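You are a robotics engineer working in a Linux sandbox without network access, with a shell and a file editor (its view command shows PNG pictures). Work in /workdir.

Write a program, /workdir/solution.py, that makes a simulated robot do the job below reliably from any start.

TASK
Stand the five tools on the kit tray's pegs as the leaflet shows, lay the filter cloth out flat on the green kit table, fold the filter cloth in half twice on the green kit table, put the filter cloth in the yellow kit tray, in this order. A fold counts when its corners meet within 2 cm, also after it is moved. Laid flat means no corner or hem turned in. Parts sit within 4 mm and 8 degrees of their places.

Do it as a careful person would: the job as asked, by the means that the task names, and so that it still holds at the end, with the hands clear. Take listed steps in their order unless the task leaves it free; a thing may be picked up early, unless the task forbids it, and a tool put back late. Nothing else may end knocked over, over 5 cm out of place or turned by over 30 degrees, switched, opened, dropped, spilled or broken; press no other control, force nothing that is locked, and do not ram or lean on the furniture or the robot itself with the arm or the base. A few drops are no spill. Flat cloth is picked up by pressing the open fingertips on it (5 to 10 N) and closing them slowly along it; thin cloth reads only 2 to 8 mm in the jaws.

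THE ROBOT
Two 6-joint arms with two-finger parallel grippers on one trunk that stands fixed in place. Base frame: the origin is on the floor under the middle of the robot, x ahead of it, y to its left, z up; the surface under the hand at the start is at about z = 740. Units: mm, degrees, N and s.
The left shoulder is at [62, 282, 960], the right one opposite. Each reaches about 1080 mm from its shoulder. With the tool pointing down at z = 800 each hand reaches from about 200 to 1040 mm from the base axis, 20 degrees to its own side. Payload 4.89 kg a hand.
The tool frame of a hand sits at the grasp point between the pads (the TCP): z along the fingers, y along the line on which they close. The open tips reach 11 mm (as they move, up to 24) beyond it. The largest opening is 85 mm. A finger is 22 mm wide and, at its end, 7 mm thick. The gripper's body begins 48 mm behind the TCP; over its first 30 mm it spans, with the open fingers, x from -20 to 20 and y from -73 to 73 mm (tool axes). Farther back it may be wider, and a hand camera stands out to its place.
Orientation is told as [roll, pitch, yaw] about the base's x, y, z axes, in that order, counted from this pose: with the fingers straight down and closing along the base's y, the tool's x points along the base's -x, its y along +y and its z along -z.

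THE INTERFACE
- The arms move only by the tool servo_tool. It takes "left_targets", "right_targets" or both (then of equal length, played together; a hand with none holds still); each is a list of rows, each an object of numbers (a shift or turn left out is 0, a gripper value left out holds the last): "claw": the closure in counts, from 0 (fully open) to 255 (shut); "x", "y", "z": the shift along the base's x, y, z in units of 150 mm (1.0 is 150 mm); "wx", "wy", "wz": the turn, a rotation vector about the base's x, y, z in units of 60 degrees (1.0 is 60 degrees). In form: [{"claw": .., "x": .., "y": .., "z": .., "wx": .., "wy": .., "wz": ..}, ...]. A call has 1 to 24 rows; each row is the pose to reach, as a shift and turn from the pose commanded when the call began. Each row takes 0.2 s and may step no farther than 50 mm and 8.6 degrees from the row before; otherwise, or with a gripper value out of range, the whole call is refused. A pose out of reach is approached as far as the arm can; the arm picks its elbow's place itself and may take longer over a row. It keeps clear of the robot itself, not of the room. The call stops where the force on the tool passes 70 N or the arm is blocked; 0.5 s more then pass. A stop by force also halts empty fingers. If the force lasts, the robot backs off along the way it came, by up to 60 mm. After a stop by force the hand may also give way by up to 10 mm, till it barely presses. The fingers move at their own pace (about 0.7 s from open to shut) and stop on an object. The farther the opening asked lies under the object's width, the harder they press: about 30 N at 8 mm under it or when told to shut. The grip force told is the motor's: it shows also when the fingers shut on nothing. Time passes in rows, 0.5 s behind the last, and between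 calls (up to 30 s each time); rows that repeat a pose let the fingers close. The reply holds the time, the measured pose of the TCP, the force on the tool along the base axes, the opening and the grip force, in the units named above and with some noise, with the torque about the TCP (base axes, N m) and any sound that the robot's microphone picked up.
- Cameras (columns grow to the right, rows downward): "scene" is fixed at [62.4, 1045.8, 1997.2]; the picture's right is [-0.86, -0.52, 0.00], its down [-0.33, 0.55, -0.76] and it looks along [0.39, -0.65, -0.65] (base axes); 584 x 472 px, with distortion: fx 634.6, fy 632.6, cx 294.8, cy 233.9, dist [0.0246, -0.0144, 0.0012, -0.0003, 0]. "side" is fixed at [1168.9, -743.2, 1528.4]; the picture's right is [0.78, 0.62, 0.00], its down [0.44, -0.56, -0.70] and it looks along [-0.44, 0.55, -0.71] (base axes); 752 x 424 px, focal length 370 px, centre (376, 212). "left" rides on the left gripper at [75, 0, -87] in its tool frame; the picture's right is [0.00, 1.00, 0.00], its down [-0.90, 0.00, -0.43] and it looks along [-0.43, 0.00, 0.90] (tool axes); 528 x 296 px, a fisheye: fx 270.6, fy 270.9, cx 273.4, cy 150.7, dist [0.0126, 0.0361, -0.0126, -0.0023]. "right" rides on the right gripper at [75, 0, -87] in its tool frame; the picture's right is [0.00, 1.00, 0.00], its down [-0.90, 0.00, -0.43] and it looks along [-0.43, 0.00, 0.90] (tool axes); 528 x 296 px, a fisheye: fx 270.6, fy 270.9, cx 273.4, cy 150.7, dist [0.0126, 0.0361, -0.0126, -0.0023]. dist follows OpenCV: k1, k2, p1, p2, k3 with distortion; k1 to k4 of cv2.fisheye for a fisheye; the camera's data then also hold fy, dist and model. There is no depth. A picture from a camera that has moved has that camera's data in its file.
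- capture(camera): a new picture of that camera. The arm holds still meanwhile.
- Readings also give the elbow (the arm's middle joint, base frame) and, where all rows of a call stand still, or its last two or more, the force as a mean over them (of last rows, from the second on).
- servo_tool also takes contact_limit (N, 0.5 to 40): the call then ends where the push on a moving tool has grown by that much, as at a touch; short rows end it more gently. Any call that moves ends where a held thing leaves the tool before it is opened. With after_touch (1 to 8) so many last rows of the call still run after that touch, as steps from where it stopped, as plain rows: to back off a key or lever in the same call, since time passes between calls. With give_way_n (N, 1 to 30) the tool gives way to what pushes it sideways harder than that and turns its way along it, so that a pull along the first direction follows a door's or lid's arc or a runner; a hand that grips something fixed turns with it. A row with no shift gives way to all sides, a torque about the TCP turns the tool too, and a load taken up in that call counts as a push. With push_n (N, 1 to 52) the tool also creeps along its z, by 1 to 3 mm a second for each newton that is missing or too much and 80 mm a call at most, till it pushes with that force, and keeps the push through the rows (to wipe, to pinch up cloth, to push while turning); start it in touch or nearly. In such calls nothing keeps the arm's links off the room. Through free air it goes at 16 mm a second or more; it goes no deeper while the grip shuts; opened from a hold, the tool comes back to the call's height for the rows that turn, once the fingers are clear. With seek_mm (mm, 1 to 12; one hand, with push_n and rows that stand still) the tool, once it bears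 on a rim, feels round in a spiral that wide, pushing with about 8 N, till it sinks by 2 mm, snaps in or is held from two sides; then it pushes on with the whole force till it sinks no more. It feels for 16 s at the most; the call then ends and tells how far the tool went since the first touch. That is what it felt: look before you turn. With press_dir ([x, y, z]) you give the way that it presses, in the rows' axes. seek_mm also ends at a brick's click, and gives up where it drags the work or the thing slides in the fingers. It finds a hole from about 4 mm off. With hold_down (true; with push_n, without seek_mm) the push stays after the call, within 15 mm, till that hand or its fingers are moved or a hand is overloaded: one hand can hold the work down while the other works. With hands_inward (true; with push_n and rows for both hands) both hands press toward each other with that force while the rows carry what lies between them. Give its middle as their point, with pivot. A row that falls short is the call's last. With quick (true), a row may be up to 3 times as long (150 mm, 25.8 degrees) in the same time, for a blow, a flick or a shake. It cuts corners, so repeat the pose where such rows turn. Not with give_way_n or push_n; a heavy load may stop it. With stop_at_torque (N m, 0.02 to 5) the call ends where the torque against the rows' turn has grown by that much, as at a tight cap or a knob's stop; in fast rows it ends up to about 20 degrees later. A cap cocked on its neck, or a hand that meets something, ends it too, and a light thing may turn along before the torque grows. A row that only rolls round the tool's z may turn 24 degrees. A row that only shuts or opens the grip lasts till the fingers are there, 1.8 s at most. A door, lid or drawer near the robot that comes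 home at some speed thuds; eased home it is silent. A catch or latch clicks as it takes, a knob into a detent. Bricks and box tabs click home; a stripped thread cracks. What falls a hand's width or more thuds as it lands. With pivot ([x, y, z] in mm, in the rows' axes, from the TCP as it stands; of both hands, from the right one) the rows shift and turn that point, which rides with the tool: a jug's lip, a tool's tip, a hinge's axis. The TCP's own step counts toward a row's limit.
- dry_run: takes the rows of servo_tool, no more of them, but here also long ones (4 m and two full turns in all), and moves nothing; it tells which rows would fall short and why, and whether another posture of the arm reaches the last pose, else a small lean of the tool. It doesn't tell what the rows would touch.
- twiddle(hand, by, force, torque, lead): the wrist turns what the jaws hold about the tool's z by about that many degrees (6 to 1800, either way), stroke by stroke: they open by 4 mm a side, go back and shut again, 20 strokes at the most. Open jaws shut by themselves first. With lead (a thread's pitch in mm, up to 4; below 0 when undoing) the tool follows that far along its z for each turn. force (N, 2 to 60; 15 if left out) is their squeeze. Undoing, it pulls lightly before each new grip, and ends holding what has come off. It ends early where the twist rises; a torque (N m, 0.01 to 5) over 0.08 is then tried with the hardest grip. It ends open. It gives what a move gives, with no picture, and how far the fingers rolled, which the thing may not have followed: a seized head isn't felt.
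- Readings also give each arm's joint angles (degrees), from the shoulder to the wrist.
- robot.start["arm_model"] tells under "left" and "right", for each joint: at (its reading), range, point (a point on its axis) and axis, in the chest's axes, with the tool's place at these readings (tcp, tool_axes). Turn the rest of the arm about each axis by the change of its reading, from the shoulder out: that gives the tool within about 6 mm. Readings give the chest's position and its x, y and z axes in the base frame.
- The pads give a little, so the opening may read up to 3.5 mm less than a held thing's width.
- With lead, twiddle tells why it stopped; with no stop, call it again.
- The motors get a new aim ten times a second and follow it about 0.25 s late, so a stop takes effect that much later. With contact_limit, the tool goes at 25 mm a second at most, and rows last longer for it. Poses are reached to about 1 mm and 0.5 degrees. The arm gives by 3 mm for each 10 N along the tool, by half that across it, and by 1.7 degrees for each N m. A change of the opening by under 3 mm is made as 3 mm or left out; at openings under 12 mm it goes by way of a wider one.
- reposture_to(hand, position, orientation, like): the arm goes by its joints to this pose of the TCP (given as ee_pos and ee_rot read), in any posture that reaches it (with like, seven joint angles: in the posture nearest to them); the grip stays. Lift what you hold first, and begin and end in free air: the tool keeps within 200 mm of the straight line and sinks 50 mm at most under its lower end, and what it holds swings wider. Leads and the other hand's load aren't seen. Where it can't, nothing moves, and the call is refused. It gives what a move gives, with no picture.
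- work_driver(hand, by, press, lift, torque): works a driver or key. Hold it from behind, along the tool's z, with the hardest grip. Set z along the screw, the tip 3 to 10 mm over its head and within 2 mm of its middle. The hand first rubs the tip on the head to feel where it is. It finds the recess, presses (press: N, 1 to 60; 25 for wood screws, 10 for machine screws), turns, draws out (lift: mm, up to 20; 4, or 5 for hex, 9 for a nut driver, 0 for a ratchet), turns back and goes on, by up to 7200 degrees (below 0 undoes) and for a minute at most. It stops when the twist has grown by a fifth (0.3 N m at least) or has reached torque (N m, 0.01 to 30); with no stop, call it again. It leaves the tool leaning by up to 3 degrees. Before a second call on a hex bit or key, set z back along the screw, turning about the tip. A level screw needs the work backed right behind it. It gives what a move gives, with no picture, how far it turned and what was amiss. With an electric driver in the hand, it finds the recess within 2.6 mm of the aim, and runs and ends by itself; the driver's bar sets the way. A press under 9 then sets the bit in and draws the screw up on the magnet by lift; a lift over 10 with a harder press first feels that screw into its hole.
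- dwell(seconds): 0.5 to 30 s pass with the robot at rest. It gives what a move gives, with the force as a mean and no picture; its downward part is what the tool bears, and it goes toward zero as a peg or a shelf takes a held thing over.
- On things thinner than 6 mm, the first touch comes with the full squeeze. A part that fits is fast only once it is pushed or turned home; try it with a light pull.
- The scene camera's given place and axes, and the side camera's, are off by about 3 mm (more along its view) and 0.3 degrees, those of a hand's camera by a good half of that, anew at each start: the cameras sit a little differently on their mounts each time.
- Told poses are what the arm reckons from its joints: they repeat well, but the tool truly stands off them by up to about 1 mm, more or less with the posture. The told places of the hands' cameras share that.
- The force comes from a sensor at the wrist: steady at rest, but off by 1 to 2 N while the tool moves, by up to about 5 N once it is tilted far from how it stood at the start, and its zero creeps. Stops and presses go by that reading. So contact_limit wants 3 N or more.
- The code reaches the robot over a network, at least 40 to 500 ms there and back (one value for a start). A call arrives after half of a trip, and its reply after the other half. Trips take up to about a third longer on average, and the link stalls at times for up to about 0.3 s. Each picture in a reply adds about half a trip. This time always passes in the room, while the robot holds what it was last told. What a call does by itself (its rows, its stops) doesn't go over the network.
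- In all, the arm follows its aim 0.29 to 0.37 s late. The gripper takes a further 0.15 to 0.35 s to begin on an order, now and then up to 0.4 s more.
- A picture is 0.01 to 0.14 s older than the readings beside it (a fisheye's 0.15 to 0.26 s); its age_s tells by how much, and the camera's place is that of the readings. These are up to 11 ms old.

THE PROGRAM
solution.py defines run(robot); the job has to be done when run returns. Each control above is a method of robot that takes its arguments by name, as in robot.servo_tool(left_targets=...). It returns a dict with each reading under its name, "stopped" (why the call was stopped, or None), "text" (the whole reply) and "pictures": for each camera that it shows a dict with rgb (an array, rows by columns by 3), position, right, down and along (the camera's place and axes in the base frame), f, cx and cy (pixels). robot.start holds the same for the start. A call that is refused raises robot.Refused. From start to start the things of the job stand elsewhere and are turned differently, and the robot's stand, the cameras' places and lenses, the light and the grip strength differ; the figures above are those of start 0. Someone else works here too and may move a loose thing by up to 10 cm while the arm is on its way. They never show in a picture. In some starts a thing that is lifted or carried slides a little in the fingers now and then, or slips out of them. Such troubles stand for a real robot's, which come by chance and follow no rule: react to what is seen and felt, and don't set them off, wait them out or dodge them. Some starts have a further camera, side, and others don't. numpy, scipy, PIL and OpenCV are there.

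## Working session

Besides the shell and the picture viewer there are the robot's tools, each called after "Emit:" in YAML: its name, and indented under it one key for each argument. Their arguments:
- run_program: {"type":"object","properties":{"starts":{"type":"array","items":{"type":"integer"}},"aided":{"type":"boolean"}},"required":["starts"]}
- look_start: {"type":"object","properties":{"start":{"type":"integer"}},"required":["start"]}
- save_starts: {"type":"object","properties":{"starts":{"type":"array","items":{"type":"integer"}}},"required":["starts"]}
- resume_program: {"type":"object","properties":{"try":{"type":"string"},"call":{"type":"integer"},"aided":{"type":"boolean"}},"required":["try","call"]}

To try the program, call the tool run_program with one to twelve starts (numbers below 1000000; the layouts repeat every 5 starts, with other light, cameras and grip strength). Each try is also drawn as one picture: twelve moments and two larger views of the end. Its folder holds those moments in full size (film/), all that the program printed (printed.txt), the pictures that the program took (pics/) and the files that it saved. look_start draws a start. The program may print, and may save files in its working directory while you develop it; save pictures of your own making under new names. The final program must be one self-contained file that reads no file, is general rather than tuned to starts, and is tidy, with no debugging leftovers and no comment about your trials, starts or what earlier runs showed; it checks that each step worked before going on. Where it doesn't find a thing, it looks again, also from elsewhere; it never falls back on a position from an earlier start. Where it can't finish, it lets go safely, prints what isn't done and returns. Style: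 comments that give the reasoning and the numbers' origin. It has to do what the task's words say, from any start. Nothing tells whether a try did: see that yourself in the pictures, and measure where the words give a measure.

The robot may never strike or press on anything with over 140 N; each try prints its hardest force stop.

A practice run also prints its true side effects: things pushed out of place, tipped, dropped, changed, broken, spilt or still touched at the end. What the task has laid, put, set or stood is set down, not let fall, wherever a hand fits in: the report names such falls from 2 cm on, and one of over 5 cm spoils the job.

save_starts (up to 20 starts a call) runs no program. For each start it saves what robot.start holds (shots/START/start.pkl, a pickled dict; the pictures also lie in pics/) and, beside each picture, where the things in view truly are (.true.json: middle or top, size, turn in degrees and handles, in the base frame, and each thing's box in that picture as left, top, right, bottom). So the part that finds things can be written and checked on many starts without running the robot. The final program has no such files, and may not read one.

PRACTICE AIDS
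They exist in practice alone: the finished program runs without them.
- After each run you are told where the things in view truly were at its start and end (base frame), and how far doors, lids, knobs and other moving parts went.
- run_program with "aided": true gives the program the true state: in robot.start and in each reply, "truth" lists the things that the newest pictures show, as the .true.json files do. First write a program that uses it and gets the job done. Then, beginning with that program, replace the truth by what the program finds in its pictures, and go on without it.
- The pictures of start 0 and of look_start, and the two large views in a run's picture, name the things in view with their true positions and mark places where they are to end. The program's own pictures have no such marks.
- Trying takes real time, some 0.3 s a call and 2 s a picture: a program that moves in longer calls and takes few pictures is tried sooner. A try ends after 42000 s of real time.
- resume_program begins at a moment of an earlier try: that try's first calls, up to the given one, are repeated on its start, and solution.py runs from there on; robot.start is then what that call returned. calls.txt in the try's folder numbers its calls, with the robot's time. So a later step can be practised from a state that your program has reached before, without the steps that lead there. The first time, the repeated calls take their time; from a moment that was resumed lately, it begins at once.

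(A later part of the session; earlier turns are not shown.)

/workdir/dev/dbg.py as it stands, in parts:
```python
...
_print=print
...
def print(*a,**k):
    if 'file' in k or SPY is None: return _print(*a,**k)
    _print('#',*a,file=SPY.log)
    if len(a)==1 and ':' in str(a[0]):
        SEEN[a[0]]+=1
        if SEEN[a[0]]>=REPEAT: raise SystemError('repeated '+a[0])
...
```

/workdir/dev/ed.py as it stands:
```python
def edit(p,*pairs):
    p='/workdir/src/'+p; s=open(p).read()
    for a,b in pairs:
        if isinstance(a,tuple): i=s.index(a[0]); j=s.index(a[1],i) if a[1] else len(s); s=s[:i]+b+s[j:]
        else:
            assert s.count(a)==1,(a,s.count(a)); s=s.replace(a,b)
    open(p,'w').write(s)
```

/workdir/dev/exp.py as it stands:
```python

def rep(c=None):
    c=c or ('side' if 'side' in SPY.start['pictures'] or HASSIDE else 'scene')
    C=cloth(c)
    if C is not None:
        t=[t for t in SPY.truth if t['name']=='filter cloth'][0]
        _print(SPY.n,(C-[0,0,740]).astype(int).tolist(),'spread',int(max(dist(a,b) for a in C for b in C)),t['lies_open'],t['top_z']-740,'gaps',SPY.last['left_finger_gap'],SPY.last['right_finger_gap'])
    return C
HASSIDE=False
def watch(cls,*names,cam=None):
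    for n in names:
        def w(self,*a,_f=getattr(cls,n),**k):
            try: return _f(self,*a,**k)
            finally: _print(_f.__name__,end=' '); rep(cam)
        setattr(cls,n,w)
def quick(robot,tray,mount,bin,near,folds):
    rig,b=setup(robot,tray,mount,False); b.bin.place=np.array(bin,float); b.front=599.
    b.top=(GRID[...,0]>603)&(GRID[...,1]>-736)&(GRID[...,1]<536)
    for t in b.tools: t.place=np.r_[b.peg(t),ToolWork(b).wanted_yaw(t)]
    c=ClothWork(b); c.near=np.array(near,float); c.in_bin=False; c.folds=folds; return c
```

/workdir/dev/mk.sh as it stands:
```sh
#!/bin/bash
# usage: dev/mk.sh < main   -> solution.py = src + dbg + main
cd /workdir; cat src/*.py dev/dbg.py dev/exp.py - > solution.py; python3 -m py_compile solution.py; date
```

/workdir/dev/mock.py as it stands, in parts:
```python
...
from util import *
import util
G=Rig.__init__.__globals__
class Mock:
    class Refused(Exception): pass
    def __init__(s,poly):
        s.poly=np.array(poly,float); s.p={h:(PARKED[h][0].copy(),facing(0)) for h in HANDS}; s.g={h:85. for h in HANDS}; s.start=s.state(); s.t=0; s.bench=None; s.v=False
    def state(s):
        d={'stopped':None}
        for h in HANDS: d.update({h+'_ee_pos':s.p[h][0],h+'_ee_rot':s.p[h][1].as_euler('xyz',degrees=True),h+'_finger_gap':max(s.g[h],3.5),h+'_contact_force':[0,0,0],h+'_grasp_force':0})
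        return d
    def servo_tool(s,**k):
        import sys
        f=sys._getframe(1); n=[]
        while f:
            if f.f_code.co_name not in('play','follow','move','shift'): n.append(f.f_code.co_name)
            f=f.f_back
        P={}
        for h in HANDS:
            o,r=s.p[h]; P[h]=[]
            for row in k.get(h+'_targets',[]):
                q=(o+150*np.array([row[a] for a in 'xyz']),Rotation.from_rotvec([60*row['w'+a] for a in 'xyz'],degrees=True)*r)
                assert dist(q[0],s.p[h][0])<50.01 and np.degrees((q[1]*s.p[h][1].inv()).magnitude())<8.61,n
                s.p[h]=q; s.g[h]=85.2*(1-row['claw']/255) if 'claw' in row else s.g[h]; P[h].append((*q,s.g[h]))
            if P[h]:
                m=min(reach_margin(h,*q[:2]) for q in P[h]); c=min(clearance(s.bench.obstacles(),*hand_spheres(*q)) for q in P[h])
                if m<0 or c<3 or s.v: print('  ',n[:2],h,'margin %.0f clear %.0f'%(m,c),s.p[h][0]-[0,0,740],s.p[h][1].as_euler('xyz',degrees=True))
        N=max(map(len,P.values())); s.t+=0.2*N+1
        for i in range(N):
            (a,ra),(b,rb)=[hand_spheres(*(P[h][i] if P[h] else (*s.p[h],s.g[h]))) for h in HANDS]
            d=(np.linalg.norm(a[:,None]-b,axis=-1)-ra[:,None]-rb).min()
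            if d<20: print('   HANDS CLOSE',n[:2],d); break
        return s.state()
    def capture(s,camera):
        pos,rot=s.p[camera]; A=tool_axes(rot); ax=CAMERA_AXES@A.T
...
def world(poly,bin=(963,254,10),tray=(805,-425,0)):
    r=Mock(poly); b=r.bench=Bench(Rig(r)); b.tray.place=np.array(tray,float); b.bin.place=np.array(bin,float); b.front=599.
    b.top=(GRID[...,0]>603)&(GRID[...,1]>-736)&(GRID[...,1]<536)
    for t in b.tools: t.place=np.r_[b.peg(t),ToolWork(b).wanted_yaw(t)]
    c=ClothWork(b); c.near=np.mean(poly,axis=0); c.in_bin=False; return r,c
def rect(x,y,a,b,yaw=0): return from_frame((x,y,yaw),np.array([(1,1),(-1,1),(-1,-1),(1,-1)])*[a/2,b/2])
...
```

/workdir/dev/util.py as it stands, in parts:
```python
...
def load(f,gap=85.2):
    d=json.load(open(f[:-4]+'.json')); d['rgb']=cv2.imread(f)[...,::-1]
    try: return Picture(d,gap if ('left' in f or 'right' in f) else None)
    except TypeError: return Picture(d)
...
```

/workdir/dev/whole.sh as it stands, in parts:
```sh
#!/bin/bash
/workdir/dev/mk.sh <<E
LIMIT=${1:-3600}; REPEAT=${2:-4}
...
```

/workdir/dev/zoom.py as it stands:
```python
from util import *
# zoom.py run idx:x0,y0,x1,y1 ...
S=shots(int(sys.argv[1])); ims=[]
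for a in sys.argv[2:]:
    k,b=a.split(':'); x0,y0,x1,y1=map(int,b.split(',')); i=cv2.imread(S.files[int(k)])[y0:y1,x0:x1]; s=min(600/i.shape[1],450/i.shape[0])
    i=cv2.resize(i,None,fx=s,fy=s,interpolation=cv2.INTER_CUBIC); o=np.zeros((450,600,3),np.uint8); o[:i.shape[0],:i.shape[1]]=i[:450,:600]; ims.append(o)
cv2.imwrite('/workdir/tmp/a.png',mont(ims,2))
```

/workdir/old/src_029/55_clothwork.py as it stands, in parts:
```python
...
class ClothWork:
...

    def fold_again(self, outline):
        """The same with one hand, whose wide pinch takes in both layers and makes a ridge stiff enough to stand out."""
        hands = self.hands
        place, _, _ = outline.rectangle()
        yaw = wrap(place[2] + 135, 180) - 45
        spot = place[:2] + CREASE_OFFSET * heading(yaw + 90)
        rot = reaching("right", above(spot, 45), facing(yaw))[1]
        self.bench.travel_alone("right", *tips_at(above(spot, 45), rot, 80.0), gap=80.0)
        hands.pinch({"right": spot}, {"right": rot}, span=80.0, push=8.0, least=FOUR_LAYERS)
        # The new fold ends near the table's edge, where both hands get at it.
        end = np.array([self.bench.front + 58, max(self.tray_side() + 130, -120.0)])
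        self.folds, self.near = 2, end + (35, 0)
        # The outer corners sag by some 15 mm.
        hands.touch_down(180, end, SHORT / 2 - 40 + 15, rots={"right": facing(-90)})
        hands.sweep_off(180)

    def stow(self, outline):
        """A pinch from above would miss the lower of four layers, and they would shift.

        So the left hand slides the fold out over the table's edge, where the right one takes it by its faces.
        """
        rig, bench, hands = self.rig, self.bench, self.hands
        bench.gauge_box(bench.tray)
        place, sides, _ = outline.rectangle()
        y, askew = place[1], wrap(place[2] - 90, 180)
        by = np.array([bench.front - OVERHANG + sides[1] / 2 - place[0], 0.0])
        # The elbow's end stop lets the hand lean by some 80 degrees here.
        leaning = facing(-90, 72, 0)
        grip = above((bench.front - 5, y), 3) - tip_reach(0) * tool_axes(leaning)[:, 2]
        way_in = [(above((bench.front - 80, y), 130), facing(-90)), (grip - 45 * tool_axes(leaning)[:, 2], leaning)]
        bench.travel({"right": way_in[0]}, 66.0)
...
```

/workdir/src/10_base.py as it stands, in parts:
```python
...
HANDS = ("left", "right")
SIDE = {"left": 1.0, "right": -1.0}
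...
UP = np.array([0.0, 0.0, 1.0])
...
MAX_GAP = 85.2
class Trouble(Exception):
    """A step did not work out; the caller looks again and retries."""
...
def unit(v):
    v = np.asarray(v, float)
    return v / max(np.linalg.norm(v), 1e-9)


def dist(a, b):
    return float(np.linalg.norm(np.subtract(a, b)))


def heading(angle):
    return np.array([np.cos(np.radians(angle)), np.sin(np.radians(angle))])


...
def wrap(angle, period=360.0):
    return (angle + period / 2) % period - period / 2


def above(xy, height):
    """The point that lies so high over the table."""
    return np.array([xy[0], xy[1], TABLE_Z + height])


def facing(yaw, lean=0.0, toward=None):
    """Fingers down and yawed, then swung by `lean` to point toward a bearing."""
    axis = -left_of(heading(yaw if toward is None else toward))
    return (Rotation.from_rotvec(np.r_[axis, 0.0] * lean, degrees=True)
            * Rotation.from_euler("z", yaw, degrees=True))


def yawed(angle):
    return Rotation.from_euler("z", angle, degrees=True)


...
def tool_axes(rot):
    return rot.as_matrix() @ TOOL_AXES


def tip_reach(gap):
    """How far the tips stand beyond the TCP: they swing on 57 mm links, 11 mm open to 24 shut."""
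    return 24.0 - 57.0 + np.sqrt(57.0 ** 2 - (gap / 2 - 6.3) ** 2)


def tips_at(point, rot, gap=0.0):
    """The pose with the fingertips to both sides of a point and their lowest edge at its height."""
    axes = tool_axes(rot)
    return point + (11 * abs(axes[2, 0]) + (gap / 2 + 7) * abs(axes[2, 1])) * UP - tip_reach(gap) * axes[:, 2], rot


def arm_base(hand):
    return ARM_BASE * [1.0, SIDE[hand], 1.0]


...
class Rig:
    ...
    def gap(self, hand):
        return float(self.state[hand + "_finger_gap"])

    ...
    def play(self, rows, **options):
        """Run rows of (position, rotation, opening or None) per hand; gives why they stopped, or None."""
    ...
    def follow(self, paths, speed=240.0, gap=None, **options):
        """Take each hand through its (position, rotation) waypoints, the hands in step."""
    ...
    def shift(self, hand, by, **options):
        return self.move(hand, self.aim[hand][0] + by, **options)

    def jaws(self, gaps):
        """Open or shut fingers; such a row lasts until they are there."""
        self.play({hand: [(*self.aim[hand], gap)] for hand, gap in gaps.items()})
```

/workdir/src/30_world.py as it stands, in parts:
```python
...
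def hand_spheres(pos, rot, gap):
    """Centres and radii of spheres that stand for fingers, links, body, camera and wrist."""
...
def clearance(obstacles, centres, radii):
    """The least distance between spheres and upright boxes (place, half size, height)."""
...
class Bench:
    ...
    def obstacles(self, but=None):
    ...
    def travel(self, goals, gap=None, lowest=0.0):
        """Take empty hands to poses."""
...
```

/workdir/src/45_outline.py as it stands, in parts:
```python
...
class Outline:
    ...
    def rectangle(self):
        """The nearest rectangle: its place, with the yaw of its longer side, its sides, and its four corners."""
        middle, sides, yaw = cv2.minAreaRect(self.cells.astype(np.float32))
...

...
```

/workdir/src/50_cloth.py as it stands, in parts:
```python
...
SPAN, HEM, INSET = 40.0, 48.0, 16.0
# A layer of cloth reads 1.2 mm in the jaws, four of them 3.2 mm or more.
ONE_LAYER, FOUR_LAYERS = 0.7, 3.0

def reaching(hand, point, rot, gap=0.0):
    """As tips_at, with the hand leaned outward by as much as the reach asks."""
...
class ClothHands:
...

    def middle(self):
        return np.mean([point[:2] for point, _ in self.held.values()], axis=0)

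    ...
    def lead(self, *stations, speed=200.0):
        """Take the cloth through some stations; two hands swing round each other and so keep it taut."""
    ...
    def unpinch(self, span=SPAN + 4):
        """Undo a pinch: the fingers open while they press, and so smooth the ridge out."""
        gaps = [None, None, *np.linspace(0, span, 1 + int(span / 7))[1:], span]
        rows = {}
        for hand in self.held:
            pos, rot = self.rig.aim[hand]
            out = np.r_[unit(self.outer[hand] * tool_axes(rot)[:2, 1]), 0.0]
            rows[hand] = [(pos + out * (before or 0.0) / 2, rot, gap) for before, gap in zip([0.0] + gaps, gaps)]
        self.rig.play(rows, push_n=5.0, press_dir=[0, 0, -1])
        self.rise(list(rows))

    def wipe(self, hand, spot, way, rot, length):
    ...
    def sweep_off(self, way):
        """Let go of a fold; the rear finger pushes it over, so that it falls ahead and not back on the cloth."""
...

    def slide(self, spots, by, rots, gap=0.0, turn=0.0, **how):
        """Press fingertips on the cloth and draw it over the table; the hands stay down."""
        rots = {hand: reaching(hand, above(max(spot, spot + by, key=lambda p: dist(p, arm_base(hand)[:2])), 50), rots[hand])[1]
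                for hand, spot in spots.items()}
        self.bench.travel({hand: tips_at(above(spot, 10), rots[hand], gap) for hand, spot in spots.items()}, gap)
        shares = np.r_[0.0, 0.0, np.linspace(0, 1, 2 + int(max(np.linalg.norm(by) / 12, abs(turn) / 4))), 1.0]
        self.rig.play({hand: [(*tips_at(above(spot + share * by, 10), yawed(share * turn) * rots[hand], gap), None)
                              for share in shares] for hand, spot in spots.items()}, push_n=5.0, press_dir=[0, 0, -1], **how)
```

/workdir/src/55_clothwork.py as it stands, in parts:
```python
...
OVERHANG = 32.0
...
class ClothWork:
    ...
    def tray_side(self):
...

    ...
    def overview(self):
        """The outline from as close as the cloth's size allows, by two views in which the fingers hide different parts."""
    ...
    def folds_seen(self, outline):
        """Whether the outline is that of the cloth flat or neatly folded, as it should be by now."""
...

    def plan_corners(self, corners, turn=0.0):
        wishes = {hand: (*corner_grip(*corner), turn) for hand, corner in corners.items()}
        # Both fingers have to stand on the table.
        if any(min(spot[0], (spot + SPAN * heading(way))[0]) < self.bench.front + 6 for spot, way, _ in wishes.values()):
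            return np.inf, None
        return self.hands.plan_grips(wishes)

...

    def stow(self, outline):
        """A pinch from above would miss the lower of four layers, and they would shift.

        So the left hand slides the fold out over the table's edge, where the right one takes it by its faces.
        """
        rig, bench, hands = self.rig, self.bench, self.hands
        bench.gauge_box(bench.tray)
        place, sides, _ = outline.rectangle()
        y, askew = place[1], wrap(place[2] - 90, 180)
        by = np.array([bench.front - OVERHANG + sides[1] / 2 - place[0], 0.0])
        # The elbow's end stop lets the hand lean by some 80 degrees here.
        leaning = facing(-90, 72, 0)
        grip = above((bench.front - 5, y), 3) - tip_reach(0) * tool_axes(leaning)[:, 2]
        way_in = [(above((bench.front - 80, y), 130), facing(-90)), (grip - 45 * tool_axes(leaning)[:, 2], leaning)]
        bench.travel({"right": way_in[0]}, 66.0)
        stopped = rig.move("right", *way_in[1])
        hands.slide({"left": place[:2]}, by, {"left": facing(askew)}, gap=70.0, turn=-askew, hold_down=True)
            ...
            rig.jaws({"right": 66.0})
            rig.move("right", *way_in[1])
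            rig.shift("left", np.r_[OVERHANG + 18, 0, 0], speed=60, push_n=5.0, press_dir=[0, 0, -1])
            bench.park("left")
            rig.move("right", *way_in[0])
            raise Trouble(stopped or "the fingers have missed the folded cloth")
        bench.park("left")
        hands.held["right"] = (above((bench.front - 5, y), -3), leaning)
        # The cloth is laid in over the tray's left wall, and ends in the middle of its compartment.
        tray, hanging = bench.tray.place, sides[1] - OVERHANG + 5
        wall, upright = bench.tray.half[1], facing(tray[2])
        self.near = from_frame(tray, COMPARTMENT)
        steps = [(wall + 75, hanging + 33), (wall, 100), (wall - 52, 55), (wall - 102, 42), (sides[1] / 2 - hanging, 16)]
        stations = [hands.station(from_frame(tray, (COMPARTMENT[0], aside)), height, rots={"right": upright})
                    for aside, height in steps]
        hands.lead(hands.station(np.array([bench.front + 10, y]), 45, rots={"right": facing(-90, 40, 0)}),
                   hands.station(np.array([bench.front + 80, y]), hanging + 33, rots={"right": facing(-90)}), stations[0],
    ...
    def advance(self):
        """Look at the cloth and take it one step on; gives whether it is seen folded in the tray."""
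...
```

View /workdir/tmp/a.png

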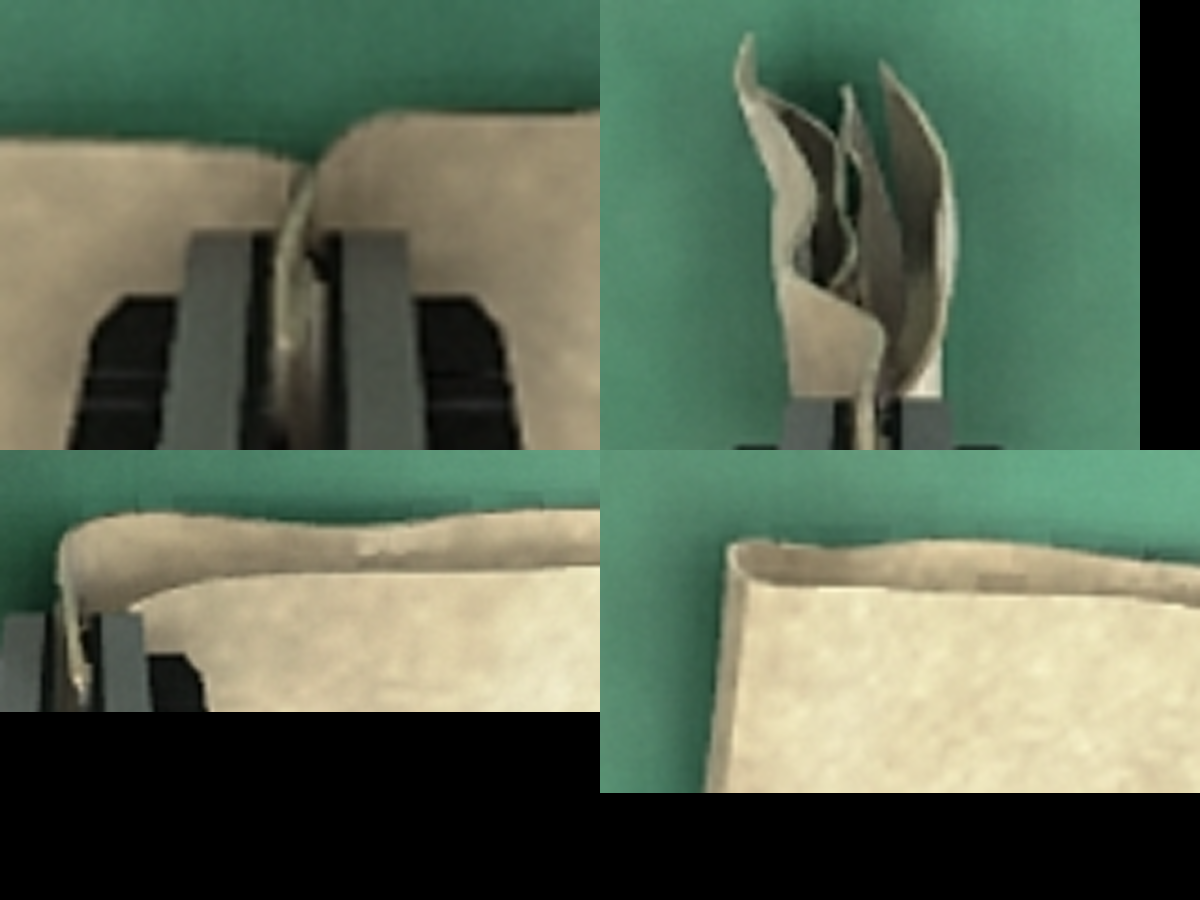

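```bash
cd /workdir
cp old/src_029/5*.py src/; cat > /tmp/e.py <<'E'
import sys; sys.path.insert(0,'/workdir/dev')
from ed import edit
edit('55_clothwork.py',
(('    def fold_again(self','    def stow(self'),'''    def fold_again(self, outline):
        """A pinch would crumple the two layers apart.

        So one end is slid out over the table's edge, taken there by its faces, and laid over on the other end.
        """
        hands, front = self.hands, self.bench.front
        place, (length, width), _ = outline.rectangle()
        along = wrap(place[2] - 135, 180) + 135
        self.near = np.array([front - OVERHANG + length / 2, self.tray_side() + 175])
        hands.slide({hand: place[:2] + SIDE[hand] * 95 * heading(along) for hand in HANDS}, self.near - place[:2],
                    {hand: facing(along - 180) for hand in HANDS}, gap=70.0, turn=180 - along)
        hands.rise(HANDS)
        place, _, corners = self.overview().rectangle()
        way = wrap(place[2], 180)
        end = np.mean([tip.point for tip in corners if tip.point[0] > place[0]], axis=0)
        free = (end[0] - front + EDGE_GAP) / heading(way)[0]
        start, half = end - free * heading(way), free - length / 2
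        print("end", end, way, "held", length - free)  # DBG
        spots = {hand: start + (0, SIDE[hand] * (width / 2 - INSET - 2)) for hand in HANDS}
        hands.reach_under(spots, {hand: -90 * SIDE[hand] for hand in HANDS})
        hands.take_edge(TWO_LAYERS)
        self.folds, self.near = 2, end - length / 4 * heading(way)

        def station(ahead, height, lean=0.0):
            return hands.station(start + ahead * heading(way), height, rots={hand: facing(-90 * SIDE[hand], lean, 0) for hand in HANDS})
        hands.lead(station(4, 25, 60), station(0.45 * half, 0.7 * half, 20), station(half, half), speed=120)
        hands.lead(station(1.55 * half, 0.6 * half), station(2 * half - 6, 20), station(2 * half - 3, 8), speed=120)
        hands.sweep_off(way)

'''))
edit('50_cloth.py',
('ONE_LAYER, FOUR_LAYERS = 0.7, 3.0','''ONE_LAYER, TWO_LAYERS, FOUR_LAYERS = 0.7, 1.4, 3.0
# At the table's edge the tips stay this far off it, and the elbow's end stop lets the hands lean by little more than this.
EDGE_GAP, EDGE_LEAN = 5.0, 72.0'''),
('    def middle(self):','''    def reach_under(self, spots, yaws):
        """Bring open hands, nearly level, before spots of the table's edge."""
        ways = {}
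        for hand, spot in spots.items():
            rot = facing(yaws[hand], EDGE_LEAN, 0)
            ways[hand] = [(above(spot - (75, 0), 130), facing(yaws[hand])),
                          *((above(spot, 3) - back * tool_axes(rot)[:, 2], rot) for back in (tip_reach(0) + 45, tip_reach(0)))]
        self.bench.travel({hand: way[0] for hand, way in ways.items()}, 66.0)
        self.ways_in = ways
        return self.rig.follow({hand: way[1:2] for hand, way in ways.items()})

    def take_edge(self, least):
        """Close these hands on the cloth that stands out over the edge."""
        rig, ways = self.rig, self.ways_in
        stopped = rig.follow({hand: way[2:] for hand, way in ways.items()}, speed=120)
        rig.jaws({hand: 0.0 for hand in ways})
        if stopped or not all(least < rig.gap(hand) < 12 for hand in ways):
            raise Trouble(stopped or "the fingers have missed the cloth at the table's edge")
        self.held = {hand: (above(way[2][0] + tip_reach(0) * tool_axes(way[2][1])[:, 2], -3), way[2][1]) for hand, way in ways.items()}

    def middle(self):'''),
(('    def slide(self',''),'''    def slide(self, spots, by, rots, gap=0.0, turn=0.0, **how):
        """Press fingertips on the cloth, draw it over the table and turn it about their middle; the hands stay down."""
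        middle = np.mean(list(spots.values()), axis=0)
        shares = np.r_[0.0, 0.0, np.linspace(0, 1, 2 + min(int(max(np.linalg.norm(by) / 12, abs(turn) / 4)), 19)), 1.0]
        rows = {}
        for hand, spot in spots.items():
            turns = [yawed(share * turn) for share in shares]
            points = [above(middle + share * by, 10) + turned.apply([*(spot - middle), 0]) for share, turned in zip(shares, turns)]
            # The hand leans throughout by as much as the farthest point asks.
            far, turned = max(zip(points, turns), key=lambda pair: dist(pair[0], arm_base(hand)))
            rot = turned.inv() * reaching(hand, far + 40 * UP, turned * rots[hand])[1]
            rows[hand] = [(*tips_at(point, turned * rot, gap), None) for point, turned in zip(points, turns)]
        self.bench.travel({hand: poses[0][:2] for hand, poses in rows.items()}, gap)
        self.rig.play(rows, push_n=5.0, press_dir=[0, 0, -1], **how)
'''))
E
python3 /tmp/e.py; cat > dev/m.py <<'E'
from mock import *
for name,poly,folds in (('once',rect(756,-106,177,297),1),):
    r,c=world(poly); r.v=True; c.folds=folds; print('==',name)
    rise=c.hands.rise
    def f(*a): r.poly=rect(715,-123,297,177); rise(*a)
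    c.hands.rise=f; c.advance()
E
python3 dev/m.py
```

```text
== once
   ['travel', 'travel_alone'] right margin 116 clear 171 [ 744. -176.  215.] [  0.  14. -30.]
   ['travel', 'travel_alone'] right margin 39 clear 208 [744. -36. 215.] [ 0. 14. 30.]
folds 1 excess [2. 2.] fill 0.999 flaws [62, 62, 54, 54] [ 756. -106.   90.]
   ['travel', 'slide'] left margin 103 clear 113 [756.  -11.   26.2] [  0.   0. -90.]
   ['travel', 'slide'] right margin 50 clear 82 [ 756.  -201.    26.2] [  0.   0. -90.]
   ['slide', 'fold_again'] left margin 108 clear 114 [ 619.5 -123.    26.2] [0. 0. 0.]
   ['slide', 'fold_again'] right margin 120 clear 66 [ 809.5 -123.    26.2] [-0.  0.  0.]
   ['rise', 'f'] left margin 141 clear 125 [ 619.5 -123.    81.2] [0. 0. 0.]
   ['rise', 'f'] right margin 114 clear 123 [ 809.5 -123.    81.2] [-0.  0.  0.]
   ['travel', 'park'] left margin 170 clear 180 [580. 460. 250.] [0. 0. 0.]
   ['travel', 'travel_alone'] right margin 123 clear 150 [ 704.5 -193.   215. ] [  0.  14. -30.]
   ['travel', 'travel_alone'] right margin 80 clear 198 [704.5 -53.  215. ] [ 0. 14. 30.]
end [ 861. -123.] 0.0 held 27.5
   ['travel', 'reach_under'] left margin 250 clear 264 [519.5 -54.  130. ] [  0.   0. -90.]
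   ['travel', 'reach_under'] right margin 106 clear 156 [ 519.5 -192.   130. ] [-0.  0. 90.]
   HANDS CLOSE ['travel', 'reach_under'] 17.99999999999997
   ['reach_under', 'fold_again'] left margin 278 clear 252 [529.2 -54.   24.2] [ 72.   0. -90.]
   ['reach_under', 'fold_again'] right margin 430 clear 135 [ 529.2 -192.    24.2] [-72.   0.  90.]
   HANDS CLOSE ['reach_under', 'fold_again'] 17.99999999999997
   ['take_edge', 'fold_again'] left margin 275 clear 239 [572.  -54.   10.3] [ 72.   0. -90.]
   ['take_edge', 'fold_again'] right margin 436 clear 108 [ 572.  -192.    10.3] [-72.   0.  90.]
   HANDS CLOSE ['take_edge', 'fold_again'] 18.0
   ['jaws', 'take_edge'] left margin 275 clear 240 [572.  -54.   10.3] [ 72.   0. -90.]
   ['jaws', 'take_edge'] right margin 436 clear 110 [ 572.  -192.    10.3] [-72.   0.  90.]
   HANDS CLOSE ['jaws', 'take_edge'] 17.999999999999943
   ['lead', 'fold_again'] left margin 101 clear 228 [714.  -54.  143.2] [ -0.   0. -90.]
   ['lead', 'fold_again'] right margin 214 clear 103 [ 714.  -192.   143.2] [ 0.  0. 90.]
   HANDS CLOSE ['lead', 'fold_again'] 17.999999999999943
   ['lead', 'fold_again'] left margin 21 clear 98 [830.5 -54.   31.7] [  0.   0. -90.]
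   ['lead', 'fold_again'] right margin 123 clear 50 [ 830.5 -192.    31.7] [ 0.  0. 90.]
   HANDS CLOSE ['lead', 'fold_again'] 17.99999999999997
   ['jaws', 'sweep_off'] left margin 21 clear 98 [830.5 -54.   31.7] [  0.   0. -90.]
   ['jaws', 'sweep_off'] right margin 123 clear 50 [ 830.5 -192.    31.7] [ 0.  0. 90.]
   HANDS CLOSE ['jaws', 'sweep_off'] 17.99999999999997
   ['sweep_off', 'fold_again'] left margin 8 clear 85 [870.4 -52.8  80.7] [  5.2  -3.  -90.1]
   ['sweep_off', 'fold_again'] right margin 77 clear 16 [ 872.5 -192.    79.7] [ 0.  0. 90.]
```

```bash
cd /workdir; grep -h -o "row [0-9]*: joint[^)]*" runs/*/log.txt runs/*/calls.txt | sed 's/row [0-9]*: //' | sort | uniq -c; grep -n "joint" runs/029_start6/log.txt runs/022*/log.txt | cut -c1-330; python3 - <<'E'
import pickle,pprint
s=pickle.load(open('/workdir/shots/0/start.pkl','rb'))
pprint.pprint(s['arm_model']['right'],width=200)
E
ls dev
```

```text
      5 joint 3 at its end (1 is at the shoulder
      1 joint 4 at its end (1 is at the shoulder
runs/029_start6/log.txt:149:124 t240/806 pinch<take_corners L [649.1,225.7,27.7] [0,-16,-25] F[-1,0,9] g4.8/6 R [805.6,177.2,29.0] [0,-12,-15] F[0,-1,8] g4.8/4 right hand out of reach, approached as far as the arm can: row 8 (row 8: joint 3 at its end (1 is at the shoulder); short by 1.0 mm and 0.0 degrees)
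runs/022_start0/log.txt:11:11 t176/308  L [705.4,-115.9,99.5] [0,0,-90] F[0,1,0] g85.2 R [519.4,-115.5,-4.5] [82,0,-90] F[1,2,1] g85.2 right hand out of reach, approached as far as the arm can: row 23 (row 23: joint 4 at its end (1 is at the shoulder); short by 12.0 mm and 7.0 degrees
{'at': [8.11, 17.9, 0.0, 81.33, 99.17, 89.98, 8.18],
 'axis': [[0.0, 0.0, 1.0], [-0.1411, 0.99, 0.0], [0.0, 0.0, 0.0], [-0.1411, 0.99, 0.0], [0.1411, -0.99, 0.0], [-0.99, -0.1411, 0.0011], [-0.0012, 0.0001, -1.0]],
 'point': [[60.0, -420.0, 0.0], [40.5, -283.4, 0.0], [40.5, -283.4, 0.0], [188.3, -394.6, 404.4], [571.4, -340.1, 341.5], [553.5, -214.3, 341.5], [652.3, -200.2, 241.4]],
 'range': [[-170.0, 170.0], [-95.0, 112.0], [0.0, 0.0], [2.0, 164.0], [-66.0, 273.0], [-170.0, 170.0], [-175.0, 175.0]],
 'slides': [False, False, False, False, False, False, False],
 'tcp': [652.2, -200.2, 99.4],
 'tool_axes': [[-1.0, 0.0013, 0.0012], [0.0013, 1.0, 0.0001], [-0.0012, 0.0001, -1.0]]}
base0.py
cl.sh
dbg.py
ed.py
ev.py
exp.py
m.py
mk.sh
mock.py
mont.py
show.py
t_cls.py
t_find.py
util.py
whole.sh
zoom.py
```

```bash
cd /workdir; cat > dev/ik.py <<'E'
from util import *
AM=pickle.load(open('/workdir/shots/0/start.pkl','rb'))['arm_model']
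J=[0,1,3,4,5,6]
def fk(h,q):
    m=AM[h]; R=np.eye(3); t=np.zeros(3); P=[];A=[]
    for j,a in zip(J,q):
        p=np.array(m['point'][j]); ax=np.array(m['axis'][j]); P.append(R@p+t+[0,0,960]); A.append(R@ax)
        r=Rotation.from_rotvec(ax*(a-m['at'][j]),degrees=True).as_matrix(); t=t+R@(p-r@p); R=R@r
    return R@m['tcp']+t+[0,0,960],R@np.array(m['tool_axes']).T,np.array(P),np.array(A)
def ik(h,pos,rot,q):
    q=np.array(q,float)
    for _ in range(30):
        p,R,P,A=fk(h,q); e=np.r_[pos-p,200*Rotation.from_matrix(tool_axes(rot)@R.T).as_rotvec()]
        if np.abs(e).max()<0.1: break
        Jm=np.vstack([np.cross(A,p-P).T,200*A.T]); d=np.degrees(Jm.T@np.linalg.solve(Jm@Jm.T+25*np.eye(6),e)); q+=d*min(1,15/np.abs(d).max())
    return q
def q0(h): return np.array(AM[h]['at'])[J]
def slack(h,q):
    r=np.array(AM[h]['range'])[J]; return np.minimum(q-r[:,0],r[:,1]-q)
def links(h,q):
    p,R,P,A=fk(h,q); segs=[(P[2],P[3],42),(P[3]-40*unit(P[4]-P[3]),P[4],42),(P[4]-30*unit(P[5]-P[4]),P[5],42),(P[5]-30*R[:,2],P[5]+150*R[:,2],42)]
    return np.vstack([np.linspace(a,b,12) for a,b,r in segs]),np.repeat([r for *_,r in segs],12)
E
python3 - <<'E'
s=open('/workdir/dev/mock.py').read()
s=s.replace("import util\n","import util\nfrom ik import ik,q0,slack,links\n")
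s=s.replace("s.bench=None; s.v=False","s.bench=None; s.v=False; s.q={h:ik(h,*s.p[h],q0(h)) for h in HANDS}")
i=s.index("        for i in range(N):"); j=s.index("        return s.state()\n    def capture")
s=s[:i]+'''        dm=999; sl={h:np.full(6,999.) for h in HANDS}; low=999
        for i in range(N):
            B=[]
            for h in HANDS:
                pose=P[h][i] if P[h] else (*s.p[h],s.g[h]); s.q[h]=ik(h,*pose[:2],s.q[h]); sl[h]=np.minimum(sl[h],slack(h,s.q[h]))
                (a,ra),(b,rb)=hand_spheres(*pose),links(h,s.q[h]); k=ra<44; B.append((np.vstack([a[k],b]),np.r_[ra[k],rb])); low=min(low,clearance(s.bench.obstacles()+[((999,0,0),np.array([400.,1000]),0)],b,rb))
            (a,ra),(b,rb)=B; dm=min(dm,(np.linalg.norm(a[:,None]-b,axis=-1)-ra[:,None]-rb).min())
        if s.v or dm<25 or low<20 or min(map(min,sl.values()))<4: print('       arms apart %d links clear %d'%(dm,low),*['%s j%d %d'%(h,sl[h].argmin()+1,sl[h].min()) for h in HANDS],n[:2],*[s.q[h].astype(int) for h in HANDS])
'''+s[j:]
open('/workdir/dev/mock.py','w').write(s)
E
cat > /tmp/e.py <<'E'
import sys; sys.path.insert(0,'/workdir/dev')
from ed import edit
edit('55_clothwork.py',
('hands.reach_under(spots, {hand: -90 * SIDE[hand] for hand in HANDS})','''# The cameras stand out to the sides, and the wrists lean apart.
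        rots = {hand: facing(-90 * SIDE[hand], 8) for hand in HANDS}
        hands.reach_under(spots, rots)'''),
('rots={hand: facing(-90 * SIDE[hand], lean, 0) for hand in HANDS}','rots={hand: facing(0, lean) * rots[hand] for hand in HANDS}'))
edit('50_cloth.py',('spots, yaws):','spots, rots):'),('facing(yaws[hand], EDGE_LEAN, 0)','facing(0, EDGE_LEAN) * rots[hand]'),('facing(yaws[hand])','rots[hand]'))
E
python3 /tmp/e.py; python3 dev/m.py | tail -42
```

```text
       arms apart 384 links clear 165 left j3 57 right j3 33 ['travel', 'travel_alone'] [-19   5 106 112  89 -19] [20 53 35 75 92 -9]
folds 1 excess [2. 2.] fill 0.999 flaws [62, 62, 54, 54] [ 756. -106.   90.]
   ['travel', 'slide'] left margin 103 clear 113 [756.  -11.   26.2] [  0.   0. -90.]
   ['travel', 'slide'] right margin 50 clear 82 [ 756.  -201.    26.2] [  0.   0. -90.]
       arms apart 40 links clear -23 left j2 54 right j3 38 ['travel', 'slide'] [ 22  57  59 117  89 -67] [  6  46  81 128  89  96]
   ['slide', 'fold_again'] left margin 108 clear 114 [ 619.5 -123.    26.2] [0. 0. 0.]
   ['slide', 'fold_again'] right margin 120 clear 66 [ 809.5 -123.    26.2] [-0.  0.  0.]
       arms apart 33 links clear -23 left j2 54 right j2 56 ['slide', 'fold_again'] [ 34  52  69 122  89  34] [ 12  55  63 118  89  12]
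   ['rise', 'f'] left margin 141 clear 125 [ 619.5 -123.    81.2] [0. 0. 0.]
   ['rise', 'f'] right margin 114 clear 123 [ 809.5 -123.    81.2] [-0.  0.  0.]
       arms apart 33 links clear 3 left j2 61 right j2 58 ['rise', 'f'] [ 34  48  68 116  89  34] [ 12  52  61 113  89  12]
   ['travel', 'park'] left margin 170 clear 180 [580. 460. 250.] [0. 0. 0.]
       arms apart 42 links clear 31 left j3 55 right j3 59 ['travel', 'park'] [-19   5 106 112  89 -19] [ 12  52  61 113  89  12]
   ['travel', 'travel_alone'] right margin 123 clear 150 [ 704.5 -193.   215. ] [  0.  14. -30.]
       arms apart 514 links clear 53 left j3 57 right j3 61 ['travel', 'travel_alone'] [-19   5 106 112  89 -19] [ 5 33 71 93 81 34]
   ['travel', 'travel_alone'] right margin 80 clear 198 [704.5 -53.  215. ] [ 0. 14. 30.]
       arms apart 391 links clear 165 left j3 57 right j3 49 ['travel', 'travel_alone'] [-19   5 106 112  89 -19] [20 45 51 82 92 -9]
end [ 861. -123.] 0.0 held 27.5
   ['travel', 'reach_under'] left margin 276 clear 263 [519.5 -54.  130. ] [  0.  -8. -90.]
   ['travel', 'reach_under'] right margin 108 clear 157 [ 519.5 -192.   130. ] [-0. -8. 90.]
       arms apart 51 links clear 102 left j3 51 right j3 43 ['travel', 'reach_under'] [ 31  28  97 130  83 -58] [  7  12 120 133  82 -82]
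   ['reach_under', 'fold_again'] left margin 304 clear 257 [529.8 -44.4  24. ] [ 72.2  -2.5 -97.6]
   ['reach_under', 'fold_again'] right margin 446 clear 129 [ 529.8 -201.6   24. ] [-72.2  -2.5  97.6]
       arms apart 53 links clear 23 left j4 32 right j4 -2 ['reach_under', 'fold_again'] [ 44  65 106 240 124 -74] [ 11  70 133 275  92 -86]
   ['take_edge', 'fold_again'] left margin 296 clear 240 [572.2 -50.7  10.2] [ 72.2  -2.5 -97.6]
   ['take_edge', 'fold_again'] right margin 451 clear 107 [ 572.2 -195.3   10.2] [-72.2  -2.5  97.6]
       arms apart 58 links clear -21 left j4 33 right j4 0 ['take_edge', 'fold_again'] [ 42  68 100 238 121 -75] [ 10  70 126 269  92 -86]
   ['jaws', 'take_edge'] left margin 296 clear 240 [572.2 -50.7  10.2] [ 72.2  -2.5 -97.6]
   ['jaws', 'take_edge'] right margin 451 clear 109 [ 572.2 -195.3   10.2] [-72.2  -2.5  97.6]
       arms apart 58 links clear -21 left j4 34 right j4 3 ['jaws', 'take_edge'] [ 42  68 100 238 121 -75] [ 10  70 126 269  92 -86]
   ['lead', 'fold_again'] left margin 123 clear 226 [714.  -50.7 144.5] [ -0.  -8. -90.]
   ['lead', 'fold_again'] right margin 226 clear 103 [ 714.  -195.3  144.5] [ 0. -8. 90.]
       arms apart 58 links clear -12 left j4 43 right j4 13 ['lead', 'fold_again'] [ 23  46  63 113  82 -65] [  4  32  87 120  82 -85]
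   ['lead', 'fold_again'] left margin 40 clear 81 [830.5 -50.7  33. ] [ -0.  -8. -90.]
   ['lead', 'fold_again'] right margin 133 clear 45 [ 830.5 -195.3   33. ] [ 0. -8. 90.]
       arms apart 58 links clear -16 left j3 33 right j2 57 ['lead', 'fold_again'] [ 20  69  35 108  82 -68] [  4  54  66 120  82 -85]
   ['jaws', 'sweep_off'] left margin 40 clear 81 [830.5 -50.7  33. ] [ -0.  -8. -90.]
   ['jaws', 'sweep_off'] right margin 133 clear 45 [ 830.5 -195.3   33. ] [ 0. -8. 90.]
       arms apart 58 links clear -16 left j3 33 right j2 57 ['jaws', 'sweep_off'] [ 20  69  35 108  82 -68] [  4  54  66 120  82 -85]
   ['sweep_off', 'fold_again'] left margin 12 clear 70 [871.1 -49.9  81.6] [  3.5 -10.  -90.5]
   ['sweep_off', 'fold_again'] right margin 86 clear 5 [ 872.5 -195.3   81. ] [ 0. -8. 90.]
       arms apart 58 links clear -15 left j3 17 right j3 51 ['sweep_off', 'fold_again'] [ 19  72  23 102  81 -70] [  3  56  53 110  82 -85]
```

```bash
cd /workdir; sed -i 's/(P\[5\]-30\*R\[:,2\],P\[5\]+150\*R\[:,2\],42)/(p-272*R[:,2],p-110*R[:,2],42)/; s/(P\[4\]-30\*unit(P\[5\]-P\[4\]),P\[5\],42)/(P[4]-30*unit(p-242*R[:,2]-P[4]),p-242*R[:,2],42)/' dev/ik.py
cat > /tmp/e.py <<'E'
import sys; sys.path.insert(0,'/workdir/dev')
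from ed import edit
edit('55_clothwork.py',
('''        hands.reach_under(spots, rots)
        hands.take_edge(TWO_LAYERS)
''','''        hands.take_edge(spots, rots, TWO_LAYERS)
'''),
(('    def stow(self','        # The cloth is laid in over'),'''    def stow(self, outline):
        """The fold is slid out over the table's edge and taken by its faces, so that no layer can shift."""
        bench, hands = self.bench, self.hands
        place, sides, _ = outline.rectangle()
        y, askew = place[1], wrap(place[2] - 90, 180)
        by = np.array([bench.front - OVERHANG + sides[1] / 2 - place[0], 0.0])
        hands.slide({"right": place[:2]}, by, {"right": facing(askew)}, gap=70.0, turn=-askew)
        hands.take_edge({"right": np.array([bench.front - EDGE_GAP, y])}, {"right": facing(-90)}, FOUR_LAYERS)
'''),
('''turn=180 - along)
        hands.rise(HANDS)
''','''turn=180 - along)
'''),
('''for hand in HANDS})
            hands.rise(HANDS)
''','''for hand in HANDS})
'''),
('station(4, 25, 60)','station(4, 25, 50)'))
edit('50_cloth.py',
("the elbow's end stop lets the hands lean by little more than this.\nEDGE_GAP, EDGE_LEAN = 5.0, 72.0","the wrist's end stop lets the hands lean by little more than this.\nEDGE_GAP, EDGE_LEAN = 5.0, 60.0"),
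(('    def reach_under(self','    def middle(self'),'''    def take_edge(self, spots, rots, least):
        """Take cloth that droops over the table's edge by its faces: the lower finger lifts it, the upper comes down on it.

        `rots` are the hands' rotations before they lean, with the fingers closing across the edge.
        """
        rig = self.rig
        leaning = {hand: facing(0, EDGE_LEAN) * rot for hand, rot in rots.items()}

        def pose(hand, back, height, gap=MAX_GAP):
            """By where the lower fingertip is."""
            _, across, along = tool_axes(leaning[hand]).T
            tip = above(spots[hand] - (back, 0), height)
            return tip + gap / 2 * np.sign(across[2]) * across - tip_reach(gap) * along, leaning[hand]
        ways = {hand: [(above(spot - (75, 0), 130), rots[hand]), pose(hand, 55, -36)] for hand, spot in spots.items()}
        self.bench.travel({hand: way[0] for hand, way in ways.items()}, MAX_GAP)
        gaps = np.linspace(MAX_GAP, 0, 9)
        stopped = (rig.follow(ways)
                   or rig.follow({hand: [pose(hand, 0, -36), pose(hand, 0, 2)] for hand in spots}, speed=70)
                   or rig.play({hand: [(*pose(hand, 0, 2, before), gap) for before, gap in zip([*gaps, 0.0], [*gaps[1:], 0.0, 0.0])]
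                                for hand in spots}))
        if stopped or min(map(rig.gap, spots)) < least:
            rig.jaws({hand: 40.0 for hand in spots})
            rig.follow({hand: way[::-1] for hand, way in ways.items()})
            raise Trouble(stopped or "the fingers have missed the cloth at the table's edge")
        self.held = {hand: (above(spot, -4), leaning[hand]) for hand, spot in spots.items()}

'''),
('about their middle; the hands stay down."""','about their middle."""'),
('turn=0.0, **how):','turn=0.0):'),
('''        self.rig.play(rows, push_n=5.0, press_dir=[0, 0, -1], **how)
''','''        self.rig.play(rows, push_n=5.0, press_dir=[0, 0, -1])
        self.rise(list(rows))
'''))
E
python3 /tmp/e.py; python3 dev/m.py | tail -28
dev/mk.sh <<'E'
LIMIT=1200
def run(robot):
    c=quick(robot,(805,-424,0),[0.79,-0.578,1.58,0.021,-0.104,-0.037],(950,227,4),(756,-106),1)
    watch(ClothHands,'slide','take_edge','lead','sweep_off',cam='right')
    try:
        c.advance()
        _print(c.folds_seen(c.overview()))
    except Trouble as t: _print(t)
E
```

```text
       arms apart 514 links clear 170 left j3 57 right j3 61 ['travel', 'travel_alone'] [-19   5 106 112  89 -19] [ 5 33 71 93 81 34]
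   ['travel', 'travel_alone'] right margin 80 clear 198 [704.5 -53.  215. ] [ 0. 14. 30.]
       arms apart 391 links clear 235 left j3 57 right j3 49 ['travel', 'travel_alone'] [-19   5 106 112  89 -19] [20 45 51 82 92 -9]
end [ 861. -123.] 0.0 held 27.5
   ['travel', 'take_edge'] left margin 276 clear 263 [519.5 -54.  130. ] [  0.  -8. -90.]
   ['travel', 'take_edge'] right margin 108 clear 155 [ 519.5 -192.   130. ] [-0. -8. 90.]
       arms apart 84 links clear 209 left j3 51 right j3 43 ['travel', 'take_edge'] [ 31  28  97 130  83 -58] [  7  12 120 133  82 -82]
   ['take_edge', 'fold_again'] left margin 300 clear 244 [551.4 -52.5   6.3] [ 60.2  -4.  -96.9]
   ['take_edge', 'fold_again'] right margin 443 clear 116 [ 551.4 -193.5    6.3] [-60.2  -4.   96.9]
       arms apart 85 links clear 112 left j4 48 right j4 16 ['take_edge', 'fold_again'] [ 42  60 107 224 118 -67] [ 11  62 133 256  91 -84]
   ['take_edge', 'fold_again'] left margin 302 clear 234 [606.4 -52.5  44.3] [ 60.2  -4.  -96.9]
   ['take_edge', 'fold_again'] right margin 452 clear 94 [ 606.4 -193.5   44.3] [-60.2  -4.   96.9]
       arms apart 87 links clear 64 left j4 49 right j4 18 ['take_edge', 'fold_again'] [ 38  57 104 217 115 -69] [  9  54 129 244  90 -85]
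   ['take_edge', 'fold_again'] left margin 314 clear 236 [574.2 -50.7  13.7] [ 60.2  -4.  -96.9]
   ['take_edge', 'fold_again'] right margin 470 clear 100 [ 574.2 -195.3   13.7] [-60.2  -4.   96.9]
       arms apart 87 links clear 89 left j4 50 right j4 20 ['take_edge', 'fold_again'] [ 40  60 106 222 116 -68] [ 10  60 131 252  90 -84]
   ['lead', 'fold_again'] left margin 123 clear 226 [714.  -50.7 144.5] [ -0.  -8. -90.]
   ['lead', 'fold_again'] right margin 226 clear 102 [ 714.  -195.3  144.5] [ 0. -8. 90.]
       arms apart 91 links clear 102 left j3 55 right j3 29 ['lead', 'fold_again'] [ 23  46  63 113  82 -65] [  4  32  87 120  82 -85]
   ['lead', 'fold_again'] left margin 40 clear 81 [830.5 -50.7  33. ] [ -0.  -8. -90.]
   ['lead', 'fold_again'] right margin 133 clear 45 [ 830.5 -195.3   33. ] [ 0. -8. 90.]
       arms apart 91 links clear 75 left j3 33 right j2 57 ['lead', 'fold_again'] [ 20  69  35 108  82 -68] [  4  54  66 120  82 -85]
   ['jaws', 'sweep_off'] left margin 40 clear 81 [830.5 -50.7  33. ] [ -0.  -8. -90.]
   ['jaws', 'sweep_off'] right margin 133 clear 45 [ 830.5 -195.3   33. ] [ 0. -8. 90.]
       arms apart 91 links clear 75 left j3 33 right j2 57 ['jaws', 'sweep_off'] [ 20  69  35 108  82 -68] [  4  54  66 120  82 -85]
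   ['sweep_off', 'fold_again'] left margin 12 clear 70 [871.1 -49.9  81.6] [  3.5 -10.  -90.5]
   ['sweep_off', 'fold_again'] right margin 86 clear 5 [ 872.5 -195.3   81. ] [ 0. -8. 90.]
       arms apart 92 links clear 57 left j3 17 right j3 51 ['sweep_off', 'fold_again'] [ 19  72  23 102  81 -70] [  3  56  53 110  82 -85]
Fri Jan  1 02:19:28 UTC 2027
```

```bash
cd /workdir; sed -i 's/self.tray_side() + 175/self.tray_side() + 190/' src/55_clothwork.py solution.py
```

```text
(no output)
```

Emit:
resume_program:
  try: "029_start6"
  call: 202
  aided: true

```text
start 6: the program ran to its end; ended at 500 s after 30 calls; force stops 0; side effects: none; picture: runs/031_start6/film.png
truly, at the start (base frame, mm): crevice tool middle [787.0, 369.0, 807.0], turned -104.0 degrees; blower cone middle [739.0, 152.0, 792.0], turned -63.0 degrees; dusting brush middle [762.0, 249.0, 778.0], turned -91.0 degrees; stepped adaptor middle [670.0, 136.0, 781.0], turned -77.0 degrees; upholstery tool middle [758.0, 64.0, 777.0], turned -94.0 degrees; filter cloth middle [931.0, 262.0, 774.0], its own corners [[874.0, 213.0, 749.0], [950.0, 145.0, 749.0], [971.0, 297.0, 805.0], [887.0, 375.0, 766.0]], 22% lying open; green kit table top [965.0, -100.0, 740.0], turned -90.0 degrees; yellow kit tray top [762.0, -425.0, 744.0], turned -90.0 degrees; cloth bin middle [950.0, 227.0, 762.0], turned -86.0 degrees
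truly, at the end (base frame, mm): crevice tool middle [918.0, -324.0, 811.0], turned -89.0 degrees; blower cone middle [918.0, -368.0, 796.0], turned -58.0 degrees; dusting brush middle [918.0, -422.0, 782.0], turned -29.0 degrees; stepped adaptor middle [919.0, -476.0, 785.0], turned -15.0 degrees; upholstery tool middle [919.0, -522.0, 781.0], turned -86.0 degrees; filter cloth middle [802.0, -121.0, 745.0], its own corners [[886.0, -197.0, 744.0], [871.0, -208.0, 741.0], [874.0, -203.0, 741.0], [870.0, -193.0, 746.0]], 27% lying open; green kit table top [965.0, -100.0, 740.0], turned -90.0 degrees; yellow kit tray top [763.0, -425.0, 744.0], turned -90.0 degrees; cloth bin middle [950.0, 227.0, 762.0], turned -86.0 degrees; kit tray middle [805.0, -425.0, 755.0], turned -90.0 degrees
slide 8 [[578, -188, -23], [862, -210, 1], [865, -206, 1], [580, -183, -24]] spread 288 0.49 15.0 gaps 71.3 69.2
take_edge 18 [[565, -173, 23], [855, -209, 1], [859, -204, 1], [577, -177, 15]] spread 296 0.5 23.0 gaps 2.8 2.8
lead 20 [[722, -181, 162], [859, -209, 1], [862, -204, 1], [720, -185, 149]] spread 214 0.28 162.0 gaps 2.4 2.8
lead 22 [[841, -190, 47], [871, -208, 1], [874, -203, 1], [840, -193, 34]] spread 58 0.25 47.0 gaps 2.4 2.8
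sweep_off 25 [[886, -197, 4], [871, -208, 1], [874, -203, 1], [870, -193, 6]] spread 18 0.27 21.0 gaps 21.6 21.6
True
```

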